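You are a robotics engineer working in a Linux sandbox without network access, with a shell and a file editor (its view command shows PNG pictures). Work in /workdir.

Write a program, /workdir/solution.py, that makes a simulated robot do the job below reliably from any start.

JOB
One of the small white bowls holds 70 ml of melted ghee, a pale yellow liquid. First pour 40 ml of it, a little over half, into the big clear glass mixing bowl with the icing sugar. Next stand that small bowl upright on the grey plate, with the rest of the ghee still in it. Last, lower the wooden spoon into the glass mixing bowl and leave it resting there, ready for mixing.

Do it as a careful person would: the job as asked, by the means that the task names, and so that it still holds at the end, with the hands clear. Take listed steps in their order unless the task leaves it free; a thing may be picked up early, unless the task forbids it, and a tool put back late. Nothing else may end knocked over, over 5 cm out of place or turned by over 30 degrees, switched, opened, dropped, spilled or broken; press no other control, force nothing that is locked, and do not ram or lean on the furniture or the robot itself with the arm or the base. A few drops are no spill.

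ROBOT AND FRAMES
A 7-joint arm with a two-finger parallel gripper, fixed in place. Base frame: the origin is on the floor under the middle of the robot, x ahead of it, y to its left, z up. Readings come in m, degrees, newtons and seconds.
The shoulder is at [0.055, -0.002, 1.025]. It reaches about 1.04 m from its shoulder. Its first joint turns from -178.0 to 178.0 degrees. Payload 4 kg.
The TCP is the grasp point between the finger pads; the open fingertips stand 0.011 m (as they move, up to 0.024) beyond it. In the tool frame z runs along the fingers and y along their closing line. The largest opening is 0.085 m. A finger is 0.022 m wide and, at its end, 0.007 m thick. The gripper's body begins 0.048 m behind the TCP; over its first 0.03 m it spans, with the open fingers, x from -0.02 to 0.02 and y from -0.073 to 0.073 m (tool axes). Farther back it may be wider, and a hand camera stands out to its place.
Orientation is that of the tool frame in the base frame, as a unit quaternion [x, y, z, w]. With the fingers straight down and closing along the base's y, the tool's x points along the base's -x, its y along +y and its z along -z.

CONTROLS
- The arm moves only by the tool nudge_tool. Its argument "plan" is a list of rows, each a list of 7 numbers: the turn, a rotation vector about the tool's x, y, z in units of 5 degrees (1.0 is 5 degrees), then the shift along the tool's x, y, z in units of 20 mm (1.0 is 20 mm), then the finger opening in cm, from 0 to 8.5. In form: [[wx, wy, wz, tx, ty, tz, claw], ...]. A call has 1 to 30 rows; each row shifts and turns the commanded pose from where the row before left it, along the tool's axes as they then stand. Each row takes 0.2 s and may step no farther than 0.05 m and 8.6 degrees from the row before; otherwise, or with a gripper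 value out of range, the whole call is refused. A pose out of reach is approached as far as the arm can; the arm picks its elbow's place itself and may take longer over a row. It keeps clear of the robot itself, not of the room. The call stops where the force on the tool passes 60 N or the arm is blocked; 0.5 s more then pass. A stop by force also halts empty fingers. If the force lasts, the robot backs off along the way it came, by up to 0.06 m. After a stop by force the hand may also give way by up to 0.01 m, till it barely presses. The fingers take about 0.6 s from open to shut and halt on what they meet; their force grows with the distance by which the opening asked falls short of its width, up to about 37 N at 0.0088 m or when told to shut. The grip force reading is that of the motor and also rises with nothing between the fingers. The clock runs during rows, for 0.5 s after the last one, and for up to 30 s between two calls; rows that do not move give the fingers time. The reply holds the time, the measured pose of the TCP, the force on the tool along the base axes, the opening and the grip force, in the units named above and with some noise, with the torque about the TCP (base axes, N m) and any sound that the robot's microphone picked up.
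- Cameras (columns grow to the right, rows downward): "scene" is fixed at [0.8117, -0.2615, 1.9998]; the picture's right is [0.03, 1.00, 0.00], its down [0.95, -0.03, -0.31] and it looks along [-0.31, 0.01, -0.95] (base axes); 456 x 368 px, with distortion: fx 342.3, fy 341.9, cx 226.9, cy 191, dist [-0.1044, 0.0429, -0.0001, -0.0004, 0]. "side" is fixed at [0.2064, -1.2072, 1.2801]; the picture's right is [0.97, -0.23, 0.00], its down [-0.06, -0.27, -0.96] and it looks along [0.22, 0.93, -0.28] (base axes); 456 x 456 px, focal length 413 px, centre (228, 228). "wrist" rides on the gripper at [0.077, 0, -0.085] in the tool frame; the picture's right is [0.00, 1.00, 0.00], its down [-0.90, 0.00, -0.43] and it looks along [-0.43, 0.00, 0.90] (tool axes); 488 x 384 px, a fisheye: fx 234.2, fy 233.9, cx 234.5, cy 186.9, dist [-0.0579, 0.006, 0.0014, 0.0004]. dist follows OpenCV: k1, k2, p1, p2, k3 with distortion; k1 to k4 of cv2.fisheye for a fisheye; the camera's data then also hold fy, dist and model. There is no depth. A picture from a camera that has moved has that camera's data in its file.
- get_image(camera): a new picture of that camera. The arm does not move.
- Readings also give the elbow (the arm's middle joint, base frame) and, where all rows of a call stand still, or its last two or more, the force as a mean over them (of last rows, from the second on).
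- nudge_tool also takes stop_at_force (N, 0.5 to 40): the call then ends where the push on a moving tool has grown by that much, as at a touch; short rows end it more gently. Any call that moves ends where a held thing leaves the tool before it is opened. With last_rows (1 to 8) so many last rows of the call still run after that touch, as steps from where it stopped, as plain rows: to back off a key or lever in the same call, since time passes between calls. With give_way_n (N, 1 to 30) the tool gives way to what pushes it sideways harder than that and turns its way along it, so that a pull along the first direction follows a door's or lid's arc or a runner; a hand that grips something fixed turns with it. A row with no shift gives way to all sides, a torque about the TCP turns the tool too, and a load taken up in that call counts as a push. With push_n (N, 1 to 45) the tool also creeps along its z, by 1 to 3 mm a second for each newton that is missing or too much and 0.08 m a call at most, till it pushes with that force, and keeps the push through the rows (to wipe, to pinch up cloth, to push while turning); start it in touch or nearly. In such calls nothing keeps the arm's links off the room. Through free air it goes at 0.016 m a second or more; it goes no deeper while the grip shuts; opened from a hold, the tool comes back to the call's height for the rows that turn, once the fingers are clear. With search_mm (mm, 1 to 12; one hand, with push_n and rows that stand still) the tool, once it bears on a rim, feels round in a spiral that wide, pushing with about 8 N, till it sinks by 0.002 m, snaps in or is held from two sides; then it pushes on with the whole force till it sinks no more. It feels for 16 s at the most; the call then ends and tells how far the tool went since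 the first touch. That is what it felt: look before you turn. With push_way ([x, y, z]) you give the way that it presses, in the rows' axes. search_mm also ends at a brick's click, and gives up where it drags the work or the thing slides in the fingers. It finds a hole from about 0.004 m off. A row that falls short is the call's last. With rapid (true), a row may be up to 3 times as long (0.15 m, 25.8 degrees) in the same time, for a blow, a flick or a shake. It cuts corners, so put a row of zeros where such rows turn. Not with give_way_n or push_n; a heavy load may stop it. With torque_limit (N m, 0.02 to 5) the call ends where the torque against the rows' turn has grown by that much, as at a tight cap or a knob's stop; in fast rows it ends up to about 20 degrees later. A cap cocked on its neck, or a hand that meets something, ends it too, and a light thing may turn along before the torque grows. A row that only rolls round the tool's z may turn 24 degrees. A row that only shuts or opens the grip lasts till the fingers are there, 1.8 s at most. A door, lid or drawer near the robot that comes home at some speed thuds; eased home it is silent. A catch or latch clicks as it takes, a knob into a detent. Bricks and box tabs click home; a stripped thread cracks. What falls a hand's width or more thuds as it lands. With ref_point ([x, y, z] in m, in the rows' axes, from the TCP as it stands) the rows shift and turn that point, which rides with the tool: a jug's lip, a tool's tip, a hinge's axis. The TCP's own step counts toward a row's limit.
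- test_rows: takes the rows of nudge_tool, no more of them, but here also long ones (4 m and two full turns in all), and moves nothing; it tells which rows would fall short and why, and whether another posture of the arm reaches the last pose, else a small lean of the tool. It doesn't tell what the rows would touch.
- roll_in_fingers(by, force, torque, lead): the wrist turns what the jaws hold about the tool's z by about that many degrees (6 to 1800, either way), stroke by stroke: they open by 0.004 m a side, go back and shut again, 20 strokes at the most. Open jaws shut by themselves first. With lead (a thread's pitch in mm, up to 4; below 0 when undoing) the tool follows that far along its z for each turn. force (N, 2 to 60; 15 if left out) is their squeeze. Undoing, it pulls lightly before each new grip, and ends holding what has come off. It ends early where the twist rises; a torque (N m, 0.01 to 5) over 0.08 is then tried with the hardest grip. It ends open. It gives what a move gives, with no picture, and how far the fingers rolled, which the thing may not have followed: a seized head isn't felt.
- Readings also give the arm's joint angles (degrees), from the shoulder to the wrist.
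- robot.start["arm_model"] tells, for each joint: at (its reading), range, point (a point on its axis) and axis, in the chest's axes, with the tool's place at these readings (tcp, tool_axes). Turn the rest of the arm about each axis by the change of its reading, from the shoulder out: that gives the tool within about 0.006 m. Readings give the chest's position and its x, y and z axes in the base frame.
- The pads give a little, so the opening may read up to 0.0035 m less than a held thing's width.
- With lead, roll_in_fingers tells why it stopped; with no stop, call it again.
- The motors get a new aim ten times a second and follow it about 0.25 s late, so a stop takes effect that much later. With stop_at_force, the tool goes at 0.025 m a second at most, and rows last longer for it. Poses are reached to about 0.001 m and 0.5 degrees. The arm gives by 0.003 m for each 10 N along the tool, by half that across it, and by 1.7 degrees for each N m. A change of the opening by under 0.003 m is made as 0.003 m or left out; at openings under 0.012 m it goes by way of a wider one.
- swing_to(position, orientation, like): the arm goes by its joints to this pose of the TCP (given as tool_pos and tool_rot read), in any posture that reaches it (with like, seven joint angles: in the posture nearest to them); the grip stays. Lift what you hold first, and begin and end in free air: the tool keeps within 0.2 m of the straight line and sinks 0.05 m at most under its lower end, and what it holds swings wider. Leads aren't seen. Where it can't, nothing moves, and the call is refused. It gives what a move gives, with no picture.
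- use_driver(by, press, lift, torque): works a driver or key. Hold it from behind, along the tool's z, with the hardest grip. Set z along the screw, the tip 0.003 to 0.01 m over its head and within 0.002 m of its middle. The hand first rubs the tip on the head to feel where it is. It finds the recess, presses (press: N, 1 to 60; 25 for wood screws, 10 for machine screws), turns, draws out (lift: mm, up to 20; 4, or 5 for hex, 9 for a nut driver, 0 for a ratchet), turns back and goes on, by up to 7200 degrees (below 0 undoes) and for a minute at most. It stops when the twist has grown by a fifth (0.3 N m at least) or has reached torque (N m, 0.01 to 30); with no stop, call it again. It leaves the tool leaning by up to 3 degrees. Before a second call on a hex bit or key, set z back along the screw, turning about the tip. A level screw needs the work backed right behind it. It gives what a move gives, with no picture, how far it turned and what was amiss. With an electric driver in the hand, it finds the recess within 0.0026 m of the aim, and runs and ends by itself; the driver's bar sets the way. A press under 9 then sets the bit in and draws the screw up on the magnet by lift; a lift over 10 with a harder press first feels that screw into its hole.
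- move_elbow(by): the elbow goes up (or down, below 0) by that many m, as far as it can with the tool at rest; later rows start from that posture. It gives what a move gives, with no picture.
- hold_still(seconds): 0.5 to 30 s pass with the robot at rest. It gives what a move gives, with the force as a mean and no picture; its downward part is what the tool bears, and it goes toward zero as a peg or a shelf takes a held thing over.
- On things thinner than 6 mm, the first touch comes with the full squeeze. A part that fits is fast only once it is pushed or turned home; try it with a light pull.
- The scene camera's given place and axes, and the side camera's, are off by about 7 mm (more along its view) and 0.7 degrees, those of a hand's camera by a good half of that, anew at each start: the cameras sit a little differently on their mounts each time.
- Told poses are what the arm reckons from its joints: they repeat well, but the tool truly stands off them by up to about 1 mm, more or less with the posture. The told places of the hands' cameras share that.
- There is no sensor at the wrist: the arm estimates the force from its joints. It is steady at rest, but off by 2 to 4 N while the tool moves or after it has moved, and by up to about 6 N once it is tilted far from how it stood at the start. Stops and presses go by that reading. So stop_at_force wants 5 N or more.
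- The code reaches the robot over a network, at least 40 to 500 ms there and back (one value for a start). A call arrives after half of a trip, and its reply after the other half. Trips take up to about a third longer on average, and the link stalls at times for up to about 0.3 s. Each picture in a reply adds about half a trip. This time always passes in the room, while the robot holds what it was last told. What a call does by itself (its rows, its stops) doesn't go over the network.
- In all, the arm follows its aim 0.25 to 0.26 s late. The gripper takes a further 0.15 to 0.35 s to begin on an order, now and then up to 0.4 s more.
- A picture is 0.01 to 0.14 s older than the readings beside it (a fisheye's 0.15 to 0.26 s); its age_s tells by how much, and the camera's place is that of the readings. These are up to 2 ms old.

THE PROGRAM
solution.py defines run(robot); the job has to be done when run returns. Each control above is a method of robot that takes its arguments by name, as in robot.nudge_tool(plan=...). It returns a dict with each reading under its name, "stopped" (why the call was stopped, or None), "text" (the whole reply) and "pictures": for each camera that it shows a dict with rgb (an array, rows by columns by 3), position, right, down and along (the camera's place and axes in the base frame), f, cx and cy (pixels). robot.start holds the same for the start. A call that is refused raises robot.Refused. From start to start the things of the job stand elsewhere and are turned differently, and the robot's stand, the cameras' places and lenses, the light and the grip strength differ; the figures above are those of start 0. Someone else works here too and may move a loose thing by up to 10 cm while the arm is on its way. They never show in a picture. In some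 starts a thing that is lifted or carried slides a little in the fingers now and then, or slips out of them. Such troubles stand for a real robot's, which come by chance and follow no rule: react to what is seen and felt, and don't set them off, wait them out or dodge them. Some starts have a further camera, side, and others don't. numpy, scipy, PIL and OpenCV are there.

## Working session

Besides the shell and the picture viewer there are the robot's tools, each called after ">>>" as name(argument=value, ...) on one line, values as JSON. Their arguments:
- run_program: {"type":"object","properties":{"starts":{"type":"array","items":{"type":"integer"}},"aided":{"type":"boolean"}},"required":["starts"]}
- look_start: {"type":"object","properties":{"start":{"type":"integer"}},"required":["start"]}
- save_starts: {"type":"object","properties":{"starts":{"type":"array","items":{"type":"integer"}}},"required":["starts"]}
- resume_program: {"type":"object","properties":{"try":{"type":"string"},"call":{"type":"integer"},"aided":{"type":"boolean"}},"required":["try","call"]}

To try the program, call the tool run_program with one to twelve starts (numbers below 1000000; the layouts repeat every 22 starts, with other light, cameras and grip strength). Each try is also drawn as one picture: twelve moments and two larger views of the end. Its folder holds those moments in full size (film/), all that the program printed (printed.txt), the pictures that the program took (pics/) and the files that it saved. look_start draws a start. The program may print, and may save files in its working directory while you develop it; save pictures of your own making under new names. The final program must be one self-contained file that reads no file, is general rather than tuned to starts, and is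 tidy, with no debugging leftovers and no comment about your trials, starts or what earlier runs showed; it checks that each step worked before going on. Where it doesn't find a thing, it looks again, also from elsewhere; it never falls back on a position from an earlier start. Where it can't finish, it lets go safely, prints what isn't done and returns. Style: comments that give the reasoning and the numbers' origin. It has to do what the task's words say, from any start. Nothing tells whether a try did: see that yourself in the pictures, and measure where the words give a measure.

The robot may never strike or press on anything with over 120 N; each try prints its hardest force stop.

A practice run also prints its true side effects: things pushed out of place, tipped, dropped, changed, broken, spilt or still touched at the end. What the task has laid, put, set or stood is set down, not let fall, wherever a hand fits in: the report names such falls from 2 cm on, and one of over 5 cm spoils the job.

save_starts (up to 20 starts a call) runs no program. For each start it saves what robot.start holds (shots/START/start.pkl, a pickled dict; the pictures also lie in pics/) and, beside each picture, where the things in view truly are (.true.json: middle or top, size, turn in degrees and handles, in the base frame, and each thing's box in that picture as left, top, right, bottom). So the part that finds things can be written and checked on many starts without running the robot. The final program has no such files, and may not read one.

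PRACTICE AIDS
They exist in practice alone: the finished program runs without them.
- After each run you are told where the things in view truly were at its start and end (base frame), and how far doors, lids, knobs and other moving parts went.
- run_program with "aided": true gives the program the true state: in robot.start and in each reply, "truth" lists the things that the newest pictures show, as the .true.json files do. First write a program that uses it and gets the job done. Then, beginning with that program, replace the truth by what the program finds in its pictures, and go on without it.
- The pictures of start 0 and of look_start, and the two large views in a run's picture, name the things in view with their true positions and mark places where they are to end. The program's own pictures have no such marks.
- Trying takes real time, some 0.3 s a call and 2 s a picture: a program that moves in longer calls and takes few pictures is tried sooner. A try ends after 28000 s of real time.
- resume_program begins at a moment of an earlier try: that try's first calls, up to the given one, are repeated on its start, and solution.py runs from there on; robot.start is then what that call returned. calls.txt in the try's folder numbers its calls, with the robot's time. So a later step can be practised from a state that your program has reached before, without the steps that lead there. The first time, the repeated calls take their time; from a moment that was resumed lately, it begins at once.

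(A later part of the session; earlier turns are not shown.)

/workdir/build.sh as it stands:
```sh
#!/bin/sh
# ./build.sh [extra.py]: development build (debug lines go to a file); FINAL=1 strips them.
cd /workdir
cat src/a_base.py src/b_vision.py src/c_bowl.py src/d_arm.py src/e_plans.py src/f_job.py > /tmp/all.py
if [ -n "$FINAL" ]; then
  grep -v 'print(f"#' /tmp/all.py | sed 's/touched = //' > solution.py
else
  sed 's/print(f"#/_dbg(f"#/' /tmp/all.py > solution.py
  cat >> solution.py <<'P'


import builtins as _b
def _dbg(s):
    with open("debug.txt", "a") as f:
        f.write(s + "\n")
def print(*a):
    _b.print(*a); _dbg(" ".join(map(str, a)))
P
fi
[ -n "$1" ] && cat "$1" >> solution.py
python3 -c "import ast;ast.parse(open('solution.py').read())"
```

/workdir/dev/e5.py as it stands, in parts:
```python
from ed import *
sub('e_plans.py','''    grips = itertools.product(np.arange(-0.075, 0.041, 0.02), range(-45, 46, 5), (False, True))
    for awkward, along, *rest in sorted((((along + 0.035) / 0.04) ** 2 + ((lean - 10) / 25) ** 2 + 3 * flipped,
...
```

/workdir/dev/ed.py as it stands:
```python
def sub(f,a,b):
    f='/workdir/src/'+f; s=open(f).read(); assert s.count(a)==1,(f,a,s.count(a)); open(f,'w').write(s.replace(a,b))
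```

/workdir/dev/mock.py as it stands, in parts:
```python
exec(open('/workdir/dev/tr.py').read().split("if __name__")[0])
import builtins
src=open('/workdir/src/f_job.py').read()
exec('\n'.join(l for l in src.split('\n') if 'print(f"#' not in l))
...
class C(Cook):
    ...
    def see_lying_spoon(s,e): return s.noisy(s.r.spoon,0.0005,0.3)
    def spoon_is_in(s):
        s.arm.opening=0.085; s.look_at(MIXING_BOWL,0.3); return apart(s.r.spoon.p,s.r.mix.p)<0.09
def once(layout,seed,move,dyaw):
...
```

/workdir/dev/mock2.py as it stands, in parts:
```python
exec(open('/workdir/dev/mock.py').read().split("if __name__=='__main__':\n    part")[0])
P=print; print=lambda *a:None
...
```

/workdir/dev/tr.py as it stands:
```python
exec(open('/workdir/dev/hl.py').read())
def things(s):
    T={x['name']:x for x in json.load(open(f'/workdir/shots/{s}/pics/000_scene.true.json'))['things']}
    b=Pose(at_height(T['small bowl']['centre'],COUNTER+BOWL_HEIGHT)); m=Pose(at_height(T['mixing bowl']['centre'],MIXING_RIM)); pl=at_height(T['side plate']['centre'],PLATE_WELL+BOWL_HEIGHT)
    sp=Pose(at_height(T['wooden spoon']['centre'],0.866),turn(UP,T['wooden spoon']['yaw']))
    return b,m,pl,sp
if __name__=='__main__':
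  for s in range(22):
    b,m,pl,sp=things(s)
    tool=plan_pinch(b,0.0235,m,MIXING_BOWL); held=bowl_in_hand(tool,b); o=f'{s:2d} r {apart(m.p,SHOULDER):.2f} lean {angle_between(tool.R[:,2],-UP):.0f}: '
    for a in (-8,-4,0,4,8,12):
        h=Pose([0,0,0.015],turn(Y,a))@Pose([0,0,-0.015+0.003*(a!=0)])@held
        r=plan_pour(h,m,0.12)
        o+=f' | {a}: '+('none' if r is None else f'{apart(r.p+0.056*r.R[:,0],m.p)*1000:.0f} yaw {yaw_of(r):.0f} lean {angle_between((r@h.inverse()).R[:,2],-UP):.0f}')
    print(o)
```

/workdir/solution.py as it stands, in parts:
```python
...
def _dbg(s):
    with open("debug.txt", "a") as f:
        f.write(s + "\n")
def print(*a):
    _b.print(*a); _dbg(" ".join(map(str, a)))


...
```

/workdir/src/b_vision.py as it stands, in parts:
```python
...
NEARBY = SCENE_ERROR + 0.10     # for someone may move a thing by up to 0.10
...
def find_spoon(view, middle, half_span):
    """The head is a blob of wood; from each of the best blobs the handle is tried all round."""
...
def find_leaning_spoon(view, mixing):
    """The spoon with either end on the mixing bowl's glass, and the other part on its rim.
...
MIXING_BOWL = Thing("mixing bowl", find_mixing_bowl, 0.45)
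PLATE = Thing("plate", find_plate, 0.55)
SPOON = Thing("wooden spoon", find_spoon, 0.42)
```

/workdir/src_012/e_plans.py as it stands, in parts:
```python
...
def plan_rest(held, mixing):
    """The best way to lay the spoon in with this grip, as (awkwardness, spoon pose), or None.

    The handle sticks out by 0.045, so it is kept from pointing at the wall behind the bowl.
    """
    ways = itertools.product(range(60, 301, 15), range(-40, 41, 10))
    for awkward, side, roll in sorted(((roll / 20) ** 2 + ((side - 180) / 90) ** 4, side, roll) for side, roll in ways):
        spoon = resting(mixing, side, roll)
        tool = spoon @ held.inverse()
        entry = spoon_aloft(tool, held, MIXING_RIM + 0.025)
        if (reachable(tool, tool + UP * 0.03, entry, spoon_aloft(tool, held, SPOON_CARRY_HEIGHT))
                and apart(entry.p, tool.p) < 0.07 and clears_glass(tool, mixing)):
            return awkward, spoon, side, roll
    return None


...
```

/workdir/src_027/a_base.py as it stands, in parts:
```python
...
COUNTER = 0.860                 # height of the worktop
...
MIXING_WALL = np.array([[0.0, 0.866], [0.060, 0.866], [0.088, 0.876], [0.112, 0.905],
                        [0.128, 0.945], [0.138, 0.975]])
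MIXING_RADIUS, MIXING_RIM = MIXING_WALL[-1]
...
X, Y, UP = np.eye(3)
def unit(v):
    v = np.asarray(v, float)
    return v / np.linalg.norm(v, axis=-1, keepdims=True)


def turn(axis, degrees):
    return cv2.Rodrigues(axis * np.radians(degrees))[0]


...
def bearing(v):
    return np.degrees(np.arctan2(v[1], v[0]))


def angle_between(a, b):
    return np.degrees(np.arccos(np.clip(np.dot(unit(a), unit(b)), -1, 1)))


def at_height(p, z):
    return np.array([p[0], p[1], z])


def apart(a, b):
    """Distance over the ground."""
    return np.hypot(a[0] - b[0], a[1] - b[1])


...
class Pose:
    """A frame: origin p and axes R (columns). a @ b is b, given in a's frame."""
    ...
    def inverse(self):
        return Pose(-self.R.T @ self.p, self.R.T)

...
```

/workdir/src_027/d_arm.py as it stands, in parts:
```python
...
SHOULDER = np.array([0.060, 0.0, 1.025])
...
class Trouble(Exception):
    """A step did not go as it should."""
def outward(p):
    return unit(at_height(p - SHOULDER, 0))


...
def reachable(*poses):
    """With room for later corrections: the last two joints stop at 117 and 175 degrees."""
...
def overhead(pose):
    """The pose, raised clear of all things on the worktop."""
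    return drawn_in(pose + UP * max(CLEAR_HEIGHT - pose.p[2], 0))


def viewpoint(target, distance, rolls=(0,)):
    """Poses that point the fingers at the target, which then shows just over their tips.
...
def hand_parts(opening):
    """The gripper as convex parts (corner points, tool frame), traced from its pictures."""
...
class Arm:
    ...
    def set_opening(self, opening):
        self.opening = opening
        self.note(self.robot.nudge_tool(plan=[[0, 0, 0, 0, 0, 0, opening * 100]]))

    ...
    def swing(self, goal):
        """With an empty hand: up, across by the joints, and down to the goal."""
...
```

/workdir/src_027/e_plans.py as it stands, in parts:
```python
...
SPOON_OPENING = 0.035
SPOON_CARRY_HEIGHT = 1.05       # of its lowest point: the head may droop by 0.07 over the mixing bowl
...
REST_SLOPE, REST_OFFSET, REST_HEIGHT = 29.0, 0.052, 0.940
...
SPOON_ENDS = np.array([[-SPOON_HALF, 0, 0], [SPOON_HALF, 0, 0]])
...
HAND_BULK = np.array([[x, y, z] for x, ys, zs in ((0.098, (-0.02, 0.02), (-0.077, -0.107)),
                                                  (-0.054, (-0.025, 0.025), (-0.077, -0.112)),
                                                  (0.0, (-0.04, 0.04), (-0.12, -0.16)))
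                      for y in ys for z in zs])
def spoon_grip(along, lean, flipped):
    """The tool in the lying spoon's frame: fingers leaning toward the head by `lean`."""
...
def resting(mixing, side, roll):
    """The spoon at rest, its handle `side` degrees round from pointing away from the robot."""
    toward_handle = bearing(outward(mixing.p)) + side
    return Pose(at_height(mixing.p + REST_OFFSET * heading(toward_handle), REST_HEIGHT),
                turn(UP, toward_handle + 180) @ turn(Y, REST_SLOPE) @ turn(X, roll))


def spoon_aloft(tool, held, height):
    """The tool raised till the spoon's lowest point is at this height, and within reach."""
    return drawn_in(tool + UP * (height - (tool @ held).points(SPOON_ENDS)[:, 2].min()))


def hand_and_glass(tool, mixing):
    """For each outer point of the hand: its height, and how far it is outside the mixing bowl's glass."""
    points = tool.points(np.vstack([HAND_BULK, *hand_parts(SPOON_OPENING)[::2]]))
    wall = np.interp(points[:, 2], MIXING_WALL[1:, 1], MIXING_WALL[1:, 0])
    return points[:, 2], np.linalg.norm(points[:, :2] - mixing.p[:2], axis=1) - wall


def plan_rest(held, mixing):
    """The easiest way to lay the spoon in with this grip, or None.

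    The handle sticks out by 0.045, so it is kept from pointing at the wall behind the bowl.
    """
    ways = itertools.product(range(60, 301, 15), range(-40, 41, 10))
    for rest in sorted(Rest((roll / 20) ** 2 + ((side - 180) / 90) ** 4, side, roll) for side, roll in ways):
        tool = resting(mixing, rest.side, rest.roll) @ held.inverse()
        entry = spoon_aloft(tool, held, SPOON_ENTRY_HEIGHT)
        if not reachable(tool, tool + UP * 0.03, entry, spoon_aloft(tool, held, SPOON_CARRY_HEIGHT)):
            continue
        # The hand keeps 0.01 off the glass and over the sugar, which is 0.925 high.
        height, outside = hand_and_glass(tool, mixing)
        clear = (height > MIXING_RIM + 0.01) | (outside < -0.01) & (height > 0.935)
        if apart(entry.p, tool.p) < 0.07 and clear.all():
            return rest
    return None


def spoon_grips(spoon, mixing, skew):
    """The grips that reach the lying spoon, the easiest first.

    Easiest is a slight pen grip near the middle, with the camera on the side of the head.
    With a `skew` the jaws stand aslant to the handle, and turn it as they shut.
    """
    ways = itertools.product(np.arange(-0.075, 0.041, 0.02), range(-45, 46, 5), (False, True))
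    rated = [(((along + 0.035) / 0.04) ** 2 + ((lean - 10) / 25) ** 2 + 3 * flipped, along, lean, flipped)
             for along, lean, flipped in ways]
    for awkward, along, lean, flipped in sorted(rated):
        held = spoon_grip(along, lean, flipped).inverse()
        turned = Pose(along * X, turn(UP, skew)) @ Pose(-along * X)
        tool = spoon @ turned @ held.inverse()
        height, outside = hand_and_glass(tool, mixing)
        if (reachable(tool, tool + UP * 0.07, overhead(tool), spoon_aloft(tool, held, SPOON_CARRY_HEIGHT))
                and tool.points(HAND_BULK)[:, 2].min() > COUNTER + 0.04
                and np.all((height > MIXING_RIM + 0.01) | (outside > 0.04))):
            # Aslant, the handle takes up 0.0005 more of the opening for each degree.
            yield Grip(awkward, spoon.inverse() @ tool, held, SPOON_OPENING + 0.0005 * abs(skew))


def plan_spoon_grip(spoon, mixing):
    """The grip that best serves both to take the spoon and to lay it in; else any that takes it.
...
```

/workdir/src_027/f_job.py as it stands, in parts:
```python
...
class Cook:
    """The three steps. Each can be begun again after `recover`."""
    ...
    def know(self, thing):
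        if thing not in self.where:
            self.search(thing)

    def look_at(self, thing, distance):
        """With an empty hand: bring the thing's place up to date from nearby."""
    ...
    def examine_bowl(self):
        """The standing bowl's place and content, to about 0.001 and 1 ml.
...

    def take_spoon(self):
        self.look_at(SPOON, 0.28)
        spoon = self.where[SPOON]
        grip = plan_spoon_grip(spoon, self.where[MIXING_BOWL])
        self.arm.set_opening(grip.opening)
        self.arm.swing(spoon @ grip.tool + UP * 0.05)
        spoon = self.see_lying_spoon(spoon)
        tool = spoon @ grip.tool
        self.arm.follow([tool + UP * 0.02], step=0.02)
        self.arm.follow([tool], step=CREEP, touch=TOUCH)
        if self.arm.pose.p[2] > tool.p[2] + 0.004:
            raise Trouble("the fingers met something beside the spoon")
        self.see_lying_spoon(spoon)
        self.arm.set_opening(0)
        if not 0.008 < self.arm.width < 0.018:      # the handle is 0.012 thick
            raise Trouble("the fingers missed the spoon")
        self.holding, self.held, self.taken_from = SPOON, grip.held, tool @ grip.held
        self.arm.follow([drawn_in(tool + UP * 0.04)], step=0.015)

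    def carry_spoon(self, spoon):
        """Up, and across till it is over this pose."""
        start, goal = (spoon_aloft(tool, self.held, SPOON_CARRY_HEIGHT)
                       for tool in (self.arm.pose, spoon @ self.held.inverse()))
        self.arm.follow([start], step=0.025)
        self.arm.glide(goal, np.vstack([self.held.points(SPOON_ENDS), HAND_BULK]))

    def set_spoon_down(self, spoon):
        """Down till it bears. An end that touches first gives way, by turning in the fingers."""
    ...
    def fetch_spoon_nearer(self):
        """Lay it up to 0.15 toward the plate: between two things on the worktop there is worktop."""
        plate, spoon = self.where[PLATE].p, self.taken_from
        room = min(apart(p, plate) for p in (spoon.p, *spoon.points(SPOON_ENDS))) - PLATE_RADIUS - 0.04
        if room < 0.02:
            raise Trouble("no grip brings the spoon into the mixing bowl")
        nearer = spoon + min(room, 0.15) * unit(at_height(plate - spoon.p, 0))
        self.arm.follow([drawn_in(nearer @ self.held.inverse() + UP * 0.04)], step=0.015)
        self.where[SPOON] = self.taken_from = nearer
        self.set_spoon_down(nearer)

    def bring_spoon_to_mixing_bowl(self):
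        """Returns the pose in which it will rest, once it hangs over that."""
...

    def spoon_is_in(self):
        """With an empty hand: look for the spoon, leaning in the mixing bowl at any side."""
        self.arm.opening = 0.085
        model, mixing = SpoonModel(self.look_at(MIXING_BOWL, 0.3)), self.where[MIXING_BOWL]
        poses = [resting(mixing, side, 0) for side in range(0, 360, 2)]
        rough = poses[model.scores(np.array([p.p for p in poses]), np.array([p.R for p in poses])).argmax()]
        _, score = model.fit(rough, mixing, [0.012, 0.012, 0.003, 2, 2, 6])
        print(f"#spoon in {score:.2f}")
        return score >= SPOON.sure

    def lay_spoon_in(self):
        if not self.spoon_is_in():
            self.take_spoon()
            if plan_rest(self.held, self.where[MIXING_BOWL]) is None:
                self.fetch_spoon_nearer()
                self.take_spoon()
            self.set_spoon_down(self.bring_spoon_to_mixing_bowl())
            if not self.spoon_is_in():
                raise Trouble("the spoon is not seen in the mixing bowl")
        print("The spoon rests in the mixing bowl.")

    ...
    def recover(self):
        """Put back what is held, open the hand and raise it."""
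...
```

```bash
cd /workdir && cat > /tmp/e2.py <<'E'
exec(open('/workdir/dev/ed.py').read())
sub('e_plans.py','''def hand_and_glass(tool, mixing):
    """For each outer point of the hand: its height, and how far it is outside the mixing bowl's glass."""
    points = tool.points(np.vstack([HAND_BULK, *hand_parts(SPOON_OPENING)[::2]]))
    wall = np.interp(points[:, 2], MIXING_WALL[1:, 1], MIXING_WALL[1:, 0])
    return points[:, 2], np.linalg.norm(points[:, :2] - mixing.p[:2], axis=1) - wall
''','''def clear_of_glass(tool, mixing):
    """Whether the hand is over the mixing bowl's rim, well outside its wall, or inside it.

    Inside, all but the fingertips keep 0.01 over the sugar, which is 0.925 high.
    """
    hand = np.vstack([HAND_BULK, *hand_parts(SPOON_OPENING)])
    x, y, height = (tool.points(hand) - at_height(mixing.p, 0)).T
    outside = np.hypot(x, y) - np.interp(height, MIXING_WALL[1:, 1], MIXING_WALL[1:, 0])
    inside = (outside < -0.01) & ((height > 0.935) | (hand[:, 2] > 0))
    return np.all((height > MIXING_RIM + 0.01) | (outside > 0.04) | inside)


def on_worktop(spoon):
    return spoon.p[2] < COUNTER + 0.02
''')
sub('e_plans.py','''        if not reachable(tool, tool + UP * 0.03, entry, spoon_aloft(tool, held, SPOON_CARRY_HEIGHT)):
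            continue
        # The hand keeps 0.01 off the glass and over the sugar, which is 0.925 high.
        height, outside = hand_and_glass(tool, mixing)
        clear = (height > MIXING_RIM + 0.01) | (outside < -0.01) & (height > 0.935)
        if apart(entry.p, tool.p) < 0.07 and clear.all():
            return rest
''','''        if (reachable(tool, tool + UP * 0.03, entry, spoon_aloft(tool, held, SPOON_CARRY_HEIGHT))
                and apart(entry.p, tool.p) < 0.07 and clear_of_glass(tool, mixing)):
            return rest
''')
sub('e_plans.py','''    for awkward, along, lean, flipped in sorted(rated):
        held = spoon_grip(along, lean, flipped).inverse()
''','''    # In the mixing bowl the handle's height is less sure, and there is room under it.
    deeper = 0 if on_worktop(spoon) else 0.008
    for awkward, along, lean, flipped in sorted(rated):
        held = (spoon_grip(along, lean, flipped) + UP * -deeper).inverse()
''')
sub('e_plans.py','''        height, outside = hand_and_glass(tool, mixing)
        if (reachable(tool, tool + UP * 0.07, overhead(tool), spoon_aloft(tool, held, SPOON_CARRY_HEIGHT))
                and tool.points(HAND_BULK)[:, 2].min() > COUNTER + 0.04
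                and np.all((height > MIXING_RIM + 0.01) | (outside > 0.04))):
''','''        if (reachable(tool, tool + UP * 0.07, overhead(tool), spoon_aloft(tool, held, SPOON_CARRY_HEIGHT))
                and tool.points(HAND_BULK)[:, 2].min() > COUNTER + 0.04 and clear_of_glass(tool, mixing)):
''')
sub('f_job.py','''    def take_spoon(self):
        self.look_at(SPOON, 0.28)
        spoon = self.where[SPOON]
        grip''','''    def spoon_in_mixing_bowl(self):
        """With an empty hand: the spoon's pose if it lies in or across the mixing bowl, else None."""
        self.arm.opening = 0.085
        view, mixing = self.look_at(MIXING_BOWL, 0.3), self.where[MIXING_BOWL]
        spoon, score = find_leaning_spoon(view, mixing)
        # Seen through the glass, a spoon on the worktop beside the bowl's foot looks much the same.
        flat, flat_score = find_spoon(view, mixing.p, NEARBY)
        beside = min(apart(p, mixing.p) for p in flat.points(np.linspace(*SPOON_ENDS, 9))) > 0.09
        print(f"#spoon in {score:.2f} flat {flat_score:.2f} {beside} {np.round(spoon.p * 1000)} slope {np.degrees(np.arcsin(-spoon.R[2, 0])):.0f} yaw {bearing(spoon.R[:, 0]):.0f}")
        return spoon if score >= max(SPOON.sure, flat_score * beside) else None

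    def take_spoon(self):
        """From the worktop; or from the mixing bowl, where it may lie any way round after a slip."""
        spoon = self.spoon_in_mixing_bowl()
        if spoon is None:
            self.look_at(SPOON, 0.28)
            spoon = self.where[SPOON]
        grip''')
sub('f_job.py','''        if room < 0.02:''','''        if room < 0.02 or not on_worktop(spoon):''')
s=open('/workdir/src/f_job.py').read()
a=s.index('    def spoon_is_in(self):'); b=s.index('        print("The spoon rests')
s=s[:a]+'''    def lay_spoon_in(self):
        self.take_spoon()
        if plan_rest(self.held, self.where[MIXING_BOWL]) is None:
            self.fetch_spoon_nearer()
            self.take_spoon()
        self.set_spoon_down(self.bring_spoon_to_mixing_bowl())
        spoon = self.spoon_in_mixing_bowl()
        if spoon is None or angle_between(spoon.R[:, 0], UP) < 90 + REST_SLOPE / 2:
            raise Trouble("the spoon is not seen with its head down in the mixing bowl")
'''+s[b:]
open('/workdir/src/f_job.py','w').write(s)
E
python3 /tmp/e2.py
python3 - <<'E'
s=open('/workdir/dev/mock.py').read()
s=s.replace('''    def spoon_is_in(s):
        s.arm.opening=0.085; s.look_at(MIXING_BOWL,0.3); return apart(s.r.spoon.p,s.r.mix.p)<0.09''','''    def spoon_in_mixing_bowl(s):
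        s.arm.opening=0.085; s.look_at(MIXING_BOWL,0.3); return s.r.spoon if apart(s.r.spoon.p,s.r.mix.p)<0.09 else None''')
open('/workdir/dev/mock.py','w').write(s)
E
cat > dev/tcmp.py <<'E'
import sys
d=sys.argv[1]
exec(open('/workdir/dev/tr.py').read().split("if __name__")[0].replace("exec(open('/workdir/dev/hl.py').read())","exec(open('/workdir/dev/hl.py').read().replace('/workdir/src/','/workdir/'+d+'/'))"))
for L in range(22):
    b,m,pl,sp=things(L)
    g=plan_spoon_grip(sp,m); r=plan_rest(g.held,m)
    print(L,round(g.awkward,2),np.round(g.tool.p*1000),r)
E
(python3 dev/tcmp.py src > /tmp/o1 & python3 dev/tcmp.py src_027 > /tmp/o2; wait); diff /tmp/o1 /tmp/o2 && echo same; cat /tmp/o1 | cut -c1-110
```

```text
same
0 0.0 [-38.   0.  18.] Rest(awkward=0.44753086419753085, side=120, roll=10)
1 0.36 [-34.  -0.  17.] Rest(awkward=3.25, side=90, roll=30)
2 1.44 [-45.   0.  18.] Rest(awkward=0.0, side=180, roll=0)
3 1.0 [-31.   0.  19.] Rest(awkward=0.7322530864197532, side=105, roll=10)
4 0.36 [-34.   0.  17.] Rest(awkward=2.732253086419753, side=105, roll=30)
5 0.04 [-39.   0.  19.] Rest(awkward=2.447530864197531, side=120, roll=30)
6 0.89 [-12.   0.  18.] Rest(awkward=2.0, side=90, roll=20)
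7 1.0 [-44.  -0.  18.] Rest(awkward=0.0, side=180, roll=0)
8 0.36 [-34.   0.  17.] Rest(awkward=2.732253086419753, side=105, roll=30)
9 0.16 [-35.  -0.  16.] Rest(awkward=3.25, side=90, roll=30)
10 0.04 [-36.   0.  17.] Rest(awkward=1.1975308641975309, side=120, roll=20)
11 1.0 [-31.  -0.  19.] Rest(awkward=0.7322530864197532, side=105, roll=10)
12 0.04 [-36.   0.  17.] Rest(awkward=5.0, side=90, roll=40)
13 1.0 [-31.   0.  19.] Rest(awkward=2.852623456790124, side=75, roll=20)
14 0.16 [-35.   0.  16.] Rest(awkward=2.732253086419753, side=105, roll=30)
15 7.25 [-5.  0. 18.] None
16 1.0 [-44.   0.  18.] Rest(awkward=0.0, side=180, roll=0)
17 0.89 [-12.   0.  18.] Rest(awkward=5.410493827160494, side=60, roll=30)
18 0.61 [-14.   0.  17.] Rest(awkward=0.7322530864197532, side=105, roll=10)
19 1.44 [-45.   0.  18.] Rest(awkward=1.0007716049382716, side=165, roll=20)
20 1.69 [-65.   0.  18.] Rest(awkward=0.0, side=180, roll=0)
21 1.25 [-64.  -0.  18.] Rest(awkward=0.0, side=180, roll=0)
```

```bash
cd /workdir && cat > dev/x_drop.py <<'E'


def run(robot):
    np.set_printoptions(suppress=True, precision=0, linewidth=200)
    cook = Cook(robot); arm = cook.arm
    cook.know(MIXING_BOWL); cook.look_at(PLATE, 0.3)
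    cook.examine_bowl()
    rng = np.random.default_rng(int(abs(robot.start['pictures']['scene']['position'][0]) * 1e4))
    def truth(tag):
        r2 = robot.get_image(camera='scene')
        tr = r2['truth'] if isinstance(r2['truth'], list) else r2['truth']['things']
        T = {t['name']: t for t in tr}
        t, m = T.get('wooden spoon'), T.get('mixing bowl')
        if t:
            d = np.array(t['centre']) - t['handles'][0]
            _dbg(f"   {tag} centre {np.array(t['centre']) * 1000} slope {np.degrees(np.arcsin(-unit(d)[2])):.0f} yaw {bearing(d):.0f} tilt {t['tilt']} bowl {np.array(m['centre']) * 1000 if m else None}")
    def attempt(f):
        for i in range(4):
            try:
                if i: cook.recover()
                f(); return True
            except (Trouble, robot.Refused) as e:
                _dbg(f'   TROUBLE {e}')
        cook.recover()
    def drop():
        cook.take_spoon()
        _dbg(f'   taken w {arm.width}')
        if plan_rest(cook.held, cook.where[MIXING_BOWL]) is None:
            cook.fetch_spoon_nearer(); cook.take_spoon()
        m = cook.where[MIXING_BOWL]
        rest = plan_rest(cook.held, m)
        if rest is None: raise Trouble('no rest')
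        sp = resting(m, rest.side, rest.roll)
        for _ in range(200):
            p = Pose(sp.p + [*rng.normal(size=2) * 0.03, 0], turn(UP, rng.normal() * 40) @ sp.R @ turn(Y, -rng.uniform(0, 25)))
            if rng.uniform() < 0.5: p = Pose(p.p + p.R[:, 0] * 0.09, p.R)
            if reachable(spoon_aloft(p @ cook.held.inverse(), cook.held, SPOON_CARRY_HEIGHT)) and apart(spoon_aloft(p @ cook.held.inverse(), cook.held, SPOON_CARRY_HEIGHT).p, (p @ cook.held.inverse()).p) < 0.03: break
        cook.carry_spoon(p)
        arm.set_opening(0.035); cook.holding = None
        cook.recover()
        arm.swing(viewpoint(SHOULDER + 0.45 * outward(m.p) - UP * 0.1, 0.3)[0])
        truth('DROPPED')
    for k in range(3):
        if not attempt(drop): break
    attempt(cook.lay_spoon_in)
    truth('END')
E
./build.sh dev/x_drop.py
```

```text
(no output)
```

>>> run_program(starts=[0,2,5,13,17,20], aided=true)

```text
start 0: the program ran to its end; ended at 171 s after 95 calls; force stops 0; side effects: wooden spoon was dropped, not set down; wooden spoon was let fall 15 cm into its place; picture: runs/034_start0/film.png
truly, at the start (base frame, m): small bowl middle [0.826, -0.154, 0.888], turned 180.0 degrees; mixing bowl middle [0.587, -0.394, 0.919], turned -175.0 degrees; side plate middle [0.295, -0.051, 0.87], turned -19.0 degrees; wooden spoon middle [0.257, -0.504, 0.868], turned -76.0 degrees
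truly, at the end (base frame, m): small bowl middle [0.826, -0.154, 0.888], turned 180.0 degrees; mixing bowl middle [0.587, -0.394, 0.919], turned -175.0 degrees; side plate middle [0.295, -0.051, 0.87], turned -19.0 degrees; wooden spoon middle [0.567, -0.352, 0.943], turned -67.0 degrees; pinch bowl middle [0.613, -0.161, 0.881], turned -90.0 degrees
truly, parts that move: utensil drawer slides from 0 (shut) to 340 (open) mm: 0 at the start, 0 to 0 on the way, 0 at the end; kitchen scale tare button slides from 0 (shut) to 2 (open) mm: -0 at the start, -0 to -0 on the way, -0 at the end
The spoon rests in the mixing bowl.

start 2: the program ran to its end; ended at 206 s after 118 calls; force stops 0; side effects: wooden spoon was dropped, not set down; wooden spoon was let fall 13 cm into its place; picture: runs/034_start2/film.png
truly, at the start (base frame, m): small bowl middle [0.803, -0.169, 0.888], turned 108.0 degrees; mixing bowl middle [0.663, -0.5, 0.919], turned -12.0 degrees; side plate middle [0.326, -0.144, 0.87], turned 89.0 degrees; wooden spoon middle [0.306, -0.521, 0.868], turned -138.0 degrees; dish of chopped pistachios middle [0.55, -0.05, 0.875], turned -90.0 degrees; pestle middle [0.53, 0.15, 0.879], turned -82.0 degrees
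truly, at the end (base frame, m): small bowl middle [0.803, -0.169, 0.888], turned 108.0 degrees; mixing bowl middle [0.706, -0.524, 0.919], turned -10.0 degrees; side plate middle [0.326, -0.144, 0.87], turned 89.0 degrees; wooden spoon middle [0.633, -0.49, 0.957], turned -33.0 degrees; pinch bowl middle [0.613, -0.261, 0.881], turned -90.0 degrees; place mat middle [0.721, -0.471, 0.861], its own corners [[0.478, -0.311, 0.862], [0.486, -0.644, 0.862], [0.966, -0.631, 0.862], [0.956, -0.298, 0.862]], 100% lying open; fluted ramekin middle [0.687, -0.23, 0.879], turned -90.0 degrees
truly, parts that move: kitchen scale tare button slides from 0 (shut) to 2 (open) mm: -0 at the start, -0 to -0 on the way, -0 at the end

start 5: the program ran to its end; ended at 178 s after 93 calls; force stops 0; side effects: wooden spoon was dropped, not set down; wooden spoon was let fall 14 cm into its place; picture: runs/034_start5/film.png
truly, at the start (base frame, m): small bowl middle [0.81, 0.21, 0.888], turned 173.0 degrees; mixing bowl middle [0.854, -0.129, 0.919], turned -97.0 degrees; side plate middle [0.309, 0.208, 0.87], turned -154.0 degrees; wooden spoon middle [0.249, -0.354, 0.868], turned 76.0 degrees; spatula middle [0.58, -0.335, 0.864], turned -8.0 degrees
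truly, at the end (base frame, m): small bowl middle [0.81, 0.21, 0.888], turned 173.0 degrees; mixing bowl middle [0.854, -0.129, 0.919], turned -97.0 degrees; side plate middle [0.309, 0.208, 0.87], turned -154.0 degrees; wooden spoon middle [0.804, -0.124, 0.942], turned -9.0 degrees; place mat middle [0.71, -0.066, 0.861], its own corners [[0.47, 0.101, 0.862], [0.47, -0.232, 0.862], [0.95, -0.232, 0.862], [0.95, 0.101, 0.862]], 100% lying open; pinch bowl middle [0.613, 0.139, 0.881], turned -90.0 degrees; fluted ramekin middle [0.687, 0.17, 0.879], turned -90.0 degrees; spatula middle [0.58, -0.335, 0.864], turned -8.0 degrees
truly, parts that move: kitchen scale tare button slides from 0 (shut) to 2 (open) mm: -0 at the start, -0 to -0 on the way, -0 at the end; utensil drawer slides from 0 (shut) to 340 (open) mm: 0 at the start, 0 to 0 on the way, 0 at the end; linen drawer slides from 0 (shut) to 340 (open) mm: 0 at the start, 0 to 0 on the way, 0 at the end; dial turns from 0 (shut) to 355 (open) degrees: 0 at the start, 0 to 0 on the way, 0 at the end
The spoon rests in the mixing bowl.

start 13: the program ran to its end; ended at 360 s after 176 calls; force stops 0; side effects: wooden spoon was dropped, not set down; wooden spoon was let fall 10 cm into its place; picture: runs/034_start13/film.png
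truly, at the start (base frame, m): small bowl middle [0.845, -0.212, 0.888], turned 71.0 degrees; mixing bowl middle [0.731, -0.438, 0.919], turned 89.0 degrees; side plate middle [0.322, -0.351, 0.87], turned -24.0 degrees; wooden spoon middle [0.273, -0.686, 0.868], turned 90.0 degrees; dish of chopped pistachios middle [0.55, 0.0, 0.875], turned -90.0 degrees; pestle middle [0.53, 0.2, 0.879], turned -82.0 degrees
truly, at the end (base frame, m): small bowl middle [0.845, -0.212, 0.888], turned 71.0 degrees; mixing bowl middle [0.731, -0.438, 0.919], turned 89.0 degrees; side plate middle [0.322, -0.351, 0.87], turned -24.0 degrees; wooden spoon middle [0.683, -0.434, 0.946], turned -163.0 degrees; place mat middle [0.71, -0.416, 0.861], its own corners [[0.47, -0.25, 0.862], [0.47, -0.582, 0.862], [0.95, -0.583, 0.862], [0.95, -0.25, 0.862]], 100% lying open; pinch bowl middle [0.613, -0.211, 0.881], turned -90.0 degrees; fluted ramekin middle [0.687, -0.18, 0.879], turned -90.0 degrees; spatula middle [0.58, -0.685, 0.864], turned -8.0 degrees; teaspoon middle [0.59, -0.745, 0.867], turned -5.0 degrees
truly, parts that move: kitchen scale tare button slides from 0 (shut) to 2 (open) mm: -0 at the start, -0 to -0 on the way, -0 at the end; linen drawer slides from 0 (shut) to 340 (open) mm: 0 at the start, 0 to 0 on the way, 0 at the end; dial turns from 0 (shut) to 355 (open) degrees: 0 at the start, 0 to 0 on the way, 0 at the end; utensil drawer slides from 0 (shut) to 340 (open) mm: 0 at the start, 0 to 0 on the way, 0 at the end

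start 17: the program ran to its end; ended at 147 s after 75 calls; force stops 0; side effects: wooden spoon was dropped, not set down; wooden spoon was let fall 14 cm into its place; picture: runs/034_start17/film.png
truly, at the start (base frame, m): small bowl middle [0.889, -0.254, 0.888], turned -8.0 degrees; mixing bowl middle [0.79, -0.483, 0.919], turned 80.0 degrees; side plate middle [0.358, -0.181, 0.87], turned 152.0 degrees; wooden spoon middle [0.345, -0.646, 0.868], turned 95.0 degrees; pinch bowl middle [0.663, -0.261, 0.881], turned -90.0 degrees
truly, at the end (base frame, m): small bowl middle [0.889, -0.254, 0.888], turned -8.0 degrees; mixing bowl middle [0.79, -0.483, 0.919], turned 80.0 degrees; side plate middle [0.358, -0.181, 0.87], turned 152.0 degrees; wooden spoon middle [0.702, -0.507, 0.959], turned -169.0 degrees; pinch bowl middle [0.663, -0.261, 0.881], turned -90.0 degrees; place mat middle [0.76, -0.466, 0.861], its own corners [[0.52, -0.3, 0.862], [0.52, -0.633, 0.862], [1.0, -0.633, 0.862], [1.0, -0.3, 0.862]], 100% lying open; fluted ramekin middle [0.737, -0.23, 0.879], turned -90.0 degrees
truly, parts that move: kitchen scale tare button slides from 0 (shut) to 2 (open) mm: -0 at the start, -0 to -0 on the way, -0 at the end; linen drawer slides from 0 (shut) to 340 (open) mm: 0 at the start, 0 to 0 on the way, 0 at the end

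start 20: the program crashed; ended at 216 s after 97 calls; force stops 0; side effects: mixing bowl was pushed out of place; wooden spoon is still touched; wooden spoon was dropped, not set down; wooden spoon was let fall 7 cm into its place; picture: runs/034_start20/film.png
truly, at the start (base frame, m): small bowl middle [0.323, -0.774, 0.888], turned 125.0 degrees; mixing bowl middle [0.048, -0.802, 0.919], turned 169.0 degrees; side plate middle [0.393, -0.31, 0.87], turned -169.0 degrees; wooden spoon middle [0.112, -0.231, 0.868], turned -153.0 degrees; spatula middle [-0.185, -0.53, 0.864], turned -98.0 degrees; teaspoon middle [-0.245, -0.54, 0.867], turned -95.0 degrees; place mat middle [0.084, -0.66, 0.861], its own corners [[0.251, -0.42, 0.862], [-0.082, -0.42, 0.862], [-0.082, -0.9, 0.862], [0.251, -0.9, 0.862]], 100% lying open
truly, at the end (base frame, m): small bowl middle [0.323, -0.774, 0.888], turned 125.0 degrees; mixing bowl middle [0.025, -0.875, 0.919], turned 169.0 degrees; side plate middle [0.393, -0.31, 0.87], turned -169.0 degrees; wooden spoon middle [0.034, -0.858, 0.979], turned -106.0 degrees; place mat middle [0.075, -0.706, 0.861], its own corners [[0.247, -0.47, 0.862], [-0.086, -0.462, 0.862], [-0.096, -0.942, 0.862], [0.236, -0.95, 0.862]], 100% lying open; fluted ramekin middle [0.32, -0.637, 0.879], turned 180.0 degrees; dial middle [-0.26, -0.96, 0.908], turned to 0.0 degrees (shut 0.0, open 355.0); clean bowl middle [0.365, -0.945, 0.894], turned 180.0 degrees; pinch bowl middle [0.289, -0.563, 0.881], turned -180.0 degrees; kitchen timer middle [-0.26, -0.96, 0.877], turned -170.0 degrees; spatula middle [-0.185, -0.53, 0.864], turned -98.0 degrees; teaspoon middle [-0.245, -0.54, 0.867], turned -95.0 degrees
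truly, parts that move: kitchen scale tare button slides from 0 (shut) to 2 (open) mm: -0 at the start, -0 to -0 on the way, -0 at the end; dial turns from 0 (shut) to 355 (open) degrees: 0 at the start, 0 to 0 on the way, 0 at the end
Traceback (most recent call last):
  File "solution.py", line 1477, in run
    attempt(cook.lay_spoon_in)
    ~~~~~~~^^^^^^^^^^^^^^^^^^^
  File "solution.py", line 1456, in attempt
    cook.recover()
    ~~~~~~~~~~~~^^
  File "solution.py", line 1402, in recover
    self.set_spoon_down(self.taken_from)
    ~~~~~~~~~~~~~~~~~~~^^^^^^^^^^^^^^^^^
  File "solution.py", line 1337, in set_spoon_down
    raise Trouble("something is in the way under the spoon")
<run_path>.Trouble: something is in the way under the spoon
```

```bash
cd /workdir && for s in 0 2 5 13 17 20; do echo == $s; grep -v -e '^#spot' -e '^#examine' runs/034_start$s/debug.txt | cut -c1-120; done
```

```text
== 0
#spoon in 0.16 flat 0.13 True [ 639. -518.  981.] slope 1 yaw -179
#spoon lying 0.67 0.9 along -6
#spoon lying 0.65 0.6 along -9
   taken w 0.0121
   DROPPED centre [ 609. -354.  943.] slope 25 yaw -125 tilt 27 bowl [ 587. -394.  919.]
#spoon in 0.80 flat 0.80 False [ 615. -353.  941.] slope 25 yaw -124
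#spoon lying 0.76 3.8 along 3
#spoon lying 0.74 1.2 along 0
   taken w 0.0121
   DROPPED centre [ 645. -355.  949.] slope 26 yaw 177 tilt 28 bowl [ 587. -394.  919.]
#spoon in 0.82 flat 0.80 False [ 659. -360.  943.] slope 27 yaw 176
#spoon lying 0.86 3.3 along 0
#spoon lying 0.82 0.0 along -3
   taken w 0.0112
   DROPPED centre [ 580. -339.  943.] slope 27 yaw -103 tilt 146 bowl [ 587. -394.  919.]
#spoon in 0.78 flat 0.78 False [ 583. -336.  941.] slope 27 yaw -103
#spoon lying 0.83 2.1 along 3
#spoon lying 0.80 0.7 along -6
#spoon down True [-0.  0.  4.] lean 25
#spoon in 0.76 flat 0.79 False [ 565. -349.  941.] slope 25 yaw -68
The spoon rests in the mixing bowl.
   END centre [ 567. -352.  943.] slope 26 yaw -67 tilt 154 bowl [ 587. -394.  919.]
== 2
#spoon in 0.12 flat 0.11 True [ 730. -616.  981.] slope 1 yaw -177
#spoon lying 0.75 1.7 along 6
#spoon lying 0.71 2.1 along 12
   taken w 0.0122
   DROPPED centre [ 654. -504.  983.] slope -1 yaw -63 tilt 6 bowl [ 663. -500.  919.]
#spoon in 0.71 flat 0.61 False [ 647. -495.  980.] slope -1 yaw -62
#spoon lying 0.70 1.1 along 9
#spoon lying 0.65 0.3 along 12
   taken w 0.0118
   DROPPED centre [ 657. -423.  983.] slope -1 yaw -10 tilt 5 bowl [ 663. -500.  919.]
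#spoon in 0.81 flat 0.63 False [ 651. -422.  980.] slope 1 yaw -10
#spoon lying 0.82 0.4 along 6
#spoon lying 0.79 0.3 along 9
   taken w 0.0122
   DROPPED centre [ 577. -450.  964.] slope 33 yaw -30 tilt 37 bowl [ 663. -500.  919.]
#spoon in 0.32 flat 0.76 False [ 600. -463.  944.] slope -30 yaw 151
#spoon lying 0.53 1.9 along 114
   TROUBLE the spoon is not where it was
#spoon in 0.36 flat 0.70 False [ 627. -501.  945.] slope -30 yaw 147
#spoon lying 0.00 0.1 along 33
   TROUBLE the spoon is not where it was
#spoon in 0.75 flat 0.77 False [ 628. -488.  948.] slope 30 yaw -33
   TROUBLE the spoon is out of reach
#spoon in 0.74 flat 0.77 False [ 628. -489.  948.] slope 30 yaw -33
   TROUBLE the spoon is out of reach
   END centre [ 633. -490.  957.] slope 27 yaw -33 tilt 35 bowl [ 706. -524.  919.]
== 5
#spoon in 0.15 flat 0.13 True [ 806. -241.  980.] slope -1 yaw -178
#spoon lying 0.69 1.1 along -9
#spoon lying 0.53 2.3 along -12
   taken w 0.012
   DROPPED centre [837. -82. 946.] slope 23 yaw -98 tilt 33 bowl [ 854. -129.  919.]
#spoon in 0.80 flat 0.80 False [840. -77. 941.] slope 25 yaw -98
#spoon lying 0.79 2.6 along 3
#spoon lying 0.78 0.4 along 6
   taken w 0.0115
   DROPPED centre [ 803. -140.  942.] slope 27 yaw 12 tilt 28 bowl [ 854. -129.  919.]
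#spoon in 0.77 flat 0.80 False [ 798. -143.  939.] slope 26 yaw 12
#spoon lying 0.79 1.2 along 3
#spoon lying 0.76 1.0 along 6
   taken w 0.0115
   DROPPED centre [ 797. -142.  941.] slope 30 yaw 28 tilt 151 bowl [ 854. -129.  919.]
#spoon in 0.76 flat 0.79 False [ 789. -149.  943.] slope 27 yaw 28
#spoon lying 0.77 0.8 along 0
#spoon lying 0.74 1.3 along 0
#spoon down True [-0. -0. 15.] lean 40
#spoon in 0.76 flat 0.79 False [ 795. -124.  941.] slope 25 yaw -9
The spoon rests in the mixing bowl.
   END centre [ 804. -124.  942.] slope 27 yaw -10 tilt 152 bowl [ 854. -129.  919.]
== 13
#spoon in 0.12 flat 0.18 True [ 671. -557.  981.] slope -1 yaw -178
#spoon lying 0.57 5.3 along -18
   TROUBLE the fingers met something beside the spoon
#spoon in 0.11 flat 0.16 True [ 680. -564.  981.] slope -1 yaw 180
#spoon lying 0.49 2.2 along 3
#spoon lying 0.44 0.8 along 0
   taken w 0.012
   DROPPED centre [ 785. -394.  947.] slope 28 yaw -175 tilt 54 bowl [ 731. -438.  919.]
#spoon in 0.64 flat 0.68 False [ 800. -393.  944.] slope 30 yaw -175
#spoon lying 0.75 1.3 along 6
#spoon lying 0.68 1.7 along 6
   taken w 0.0112
   DROPPED centre [ 680. -434.  945.] slope -27 yaw -164 tilt 28 bowl [ 731. -438.  919.]
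#spoon in 0.76 flat 0.63 False [ 685. -433.  942.] slope -23 yaw -163
#spoon lying 0.65 2.5 along -12
#spoon lying 0.16 0.5 along 120
   TROUBLE the spoon is not where it was
#spoon in 0.76 flat 0.62 False [ 685. -432.  942.] slope -23 yaw -163
#spoon lying 0.64 2.3 along -9
#spoon lying 0.21 3.1 along 120
   TROUBLE the spoon is not where it was
#spoon in 0.77 flat 0.66 False [ 686. -433.  942.] slope -23 yaw -163
#spoon lying 0.65 1.2 along -12
#spoon lying 0.16 0.0 along 120
   TROUBLE the spoon is not where it was
#spoon in 0.72 flat 0.66 False [ 689. -430.  949.] slope -18 yaw -162
#spoon lying 0.51 4.0 along -12
#spoon lying 0.23 11.7 along -42
   TROUBLE the spoon is not where it was
#spoon in 0.74 flat 0.66 False [ 688. -432.  944.] slope -20 yaw -162
#spoon lying 0.59 2.9 along -12
#spoon lying 0.18 6.5 along -33
   TROUBLE the spoon is not where it was
#spoon in 0.77 flat 0.60 False [ 687. -433.  940.] slope -23 yaw -163
#spoon lying 0.71 1.0 along -6
#spoon lying 0.13 2.3 along 120
   TROUBLE the spoon is not where it was
#spoon in 0.77 flat 0.60 False [ 686. -433.  940.] slope -23 yaw -163
#spoon lying 0.69 1.3 along -6
#spoon lying 0.11 1.0 along -54
   TROUBLE the spoon is not where it was
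#spoon in 0.77 flat 0.60 False [ 687. -433.  940.] slope -23 yaw -163
#spoon lying 0.69 1.3 along -6
#spoon lying 0.08 2.0 along -60
   TROUBLE the spoon is not where it was
   END centre [ 683. -434.  946.] slope -26 yaw -164 tilt 24 bowl [ 731. -438.  919.]
== 17
#spoon in 0.08 flat 0.14 True [ 796. -612.  972.] slope -36 yaw -45
#spoon lying 0.56 1.0 along -9
#spoon lying 0.56 0.6 along -12
   taken w 0.0116
   DROPPED centre [ 702. -507.  959.] slope -33 yaw -168 tilt 66 bowl [ 790. -483.  919.]
#spoon in 0.46 flat 0.63 False [ 714. -504.  947.] slope -29 yaw -168
   TROUBLE the spoon is out of reach
#spoon in 0.45 flat 0.63 False [ 714. -504.  947.] slope -30 yaw -168
   TROUBLE the spoon is out of reach
#spoon in 0.49 flat 0.63 False [ 709. -505.  948.] slope -29 yaw -168
   TROUBLE the spoon is out of reach
#spoon in 0.46 flat 0.62 False [ 713. -505.  946.] slope -30 yaw -168
   TROUBLE the spoon is out of reach
#spoon in 0.45 flat 0.62 False [ 715. -504.  946.] slope -30 yaw -168
   TROUBLE the spoon is out of reach
#spoon in 0.46 flat 0.64 False [ 714. -504.  947.] slope -29 yaw -168
   TROUBLE the spoon is out of reach
#spoon in 0.45 flat 0.63 False [ 715. -504.  947.] slope -30 yaw -168
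   TROUBLE the spoon is out of reach
#spoon in 0.45 flat 0.63 False [ 714. -504.  947.] slope -29 yaw -168
   TROUBLE the spoon is out of reach
   END centre [ 702. -507.  959.] slope -33 yaw -168 tilt 66 bowl [ 790. -483.  919.]
== 20
#spoon in 0.09 flat 0.13 True [ -79. -757.  981.] slope -1 yaw 101
#spoon lying 0.77 1.5 along 6
#spoon lying 0.74 1.4 along 3
   taken w 0.012
   DROPPED centre [  25. -756.  944.] slope 26 yaw -72 tilt 61 bowl [  48. -802.  919.]
#spoon in 0.67 flat 0.71 False [  23. -753.  940.] slope 25 yaw -71
#spoon lying 0.63 1.6 along 6
#spoon lying 0.61 0.8 along 3
   taken w 0.012
   DROPPED centre [  15. -763.  942.] slope 27 yaw -50 tilt 28 bowl [  48. -802.  919.]
#spoon in 0.76 flat 0.80 False [  10. -758.  942.] slope 25 yaw -49
#spoon lying 0.78 1.3 along 3
#spoon lying 0.75 3.0 along 0
   taken w 0.012
   DROPPED centre [  41. -851.  944.] slope -28 yaw -106 tilt 27 bowl [  48. -802.  919.]
#spoon in 0.74 flat 0.60 False [  42. -848.  941.] slope -25 yaw -105
#spoon lying 0.79 3.4 along -3
#spoon lying 0.69 0.9 along -6
   TROUBLE something is in the way under the spoon
   TROUBLE something is in the way under the spoon
   TROUBLE something is in the way under the spoon
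   TROUBLE something is in the way under the spoon
```

```bash
cd /workdir && mv src src_034_fallen && cp -r src_027 src && FINAL=1 ./build.sh && cmp solution.py dev/final_A.py && cmp solution.py runs/027_start211/solution.py && echo identical; python3 - <<'E'
s=open('/workdir/dev/mock.py').read()
s=s.replace('''    def spoon_in_mixing_bowl(s):
        s.arm.opening=0.085; s.look_at(MIXING_BOWL,0.3); return s.r.spoon if apart(s.r.spoon.p,s.r.mix.p)<0.09 else None''','''    def spoon_is_in(s):
        s.arm.opening=0.085; s.look_at(MIXING_BOWL,0.3); return apart(s.r.spoon.p,s.r.mix.p)<0.09''')
open('/workdir/dev/mock.py','w').write(s)
E
```

```text
identical
```

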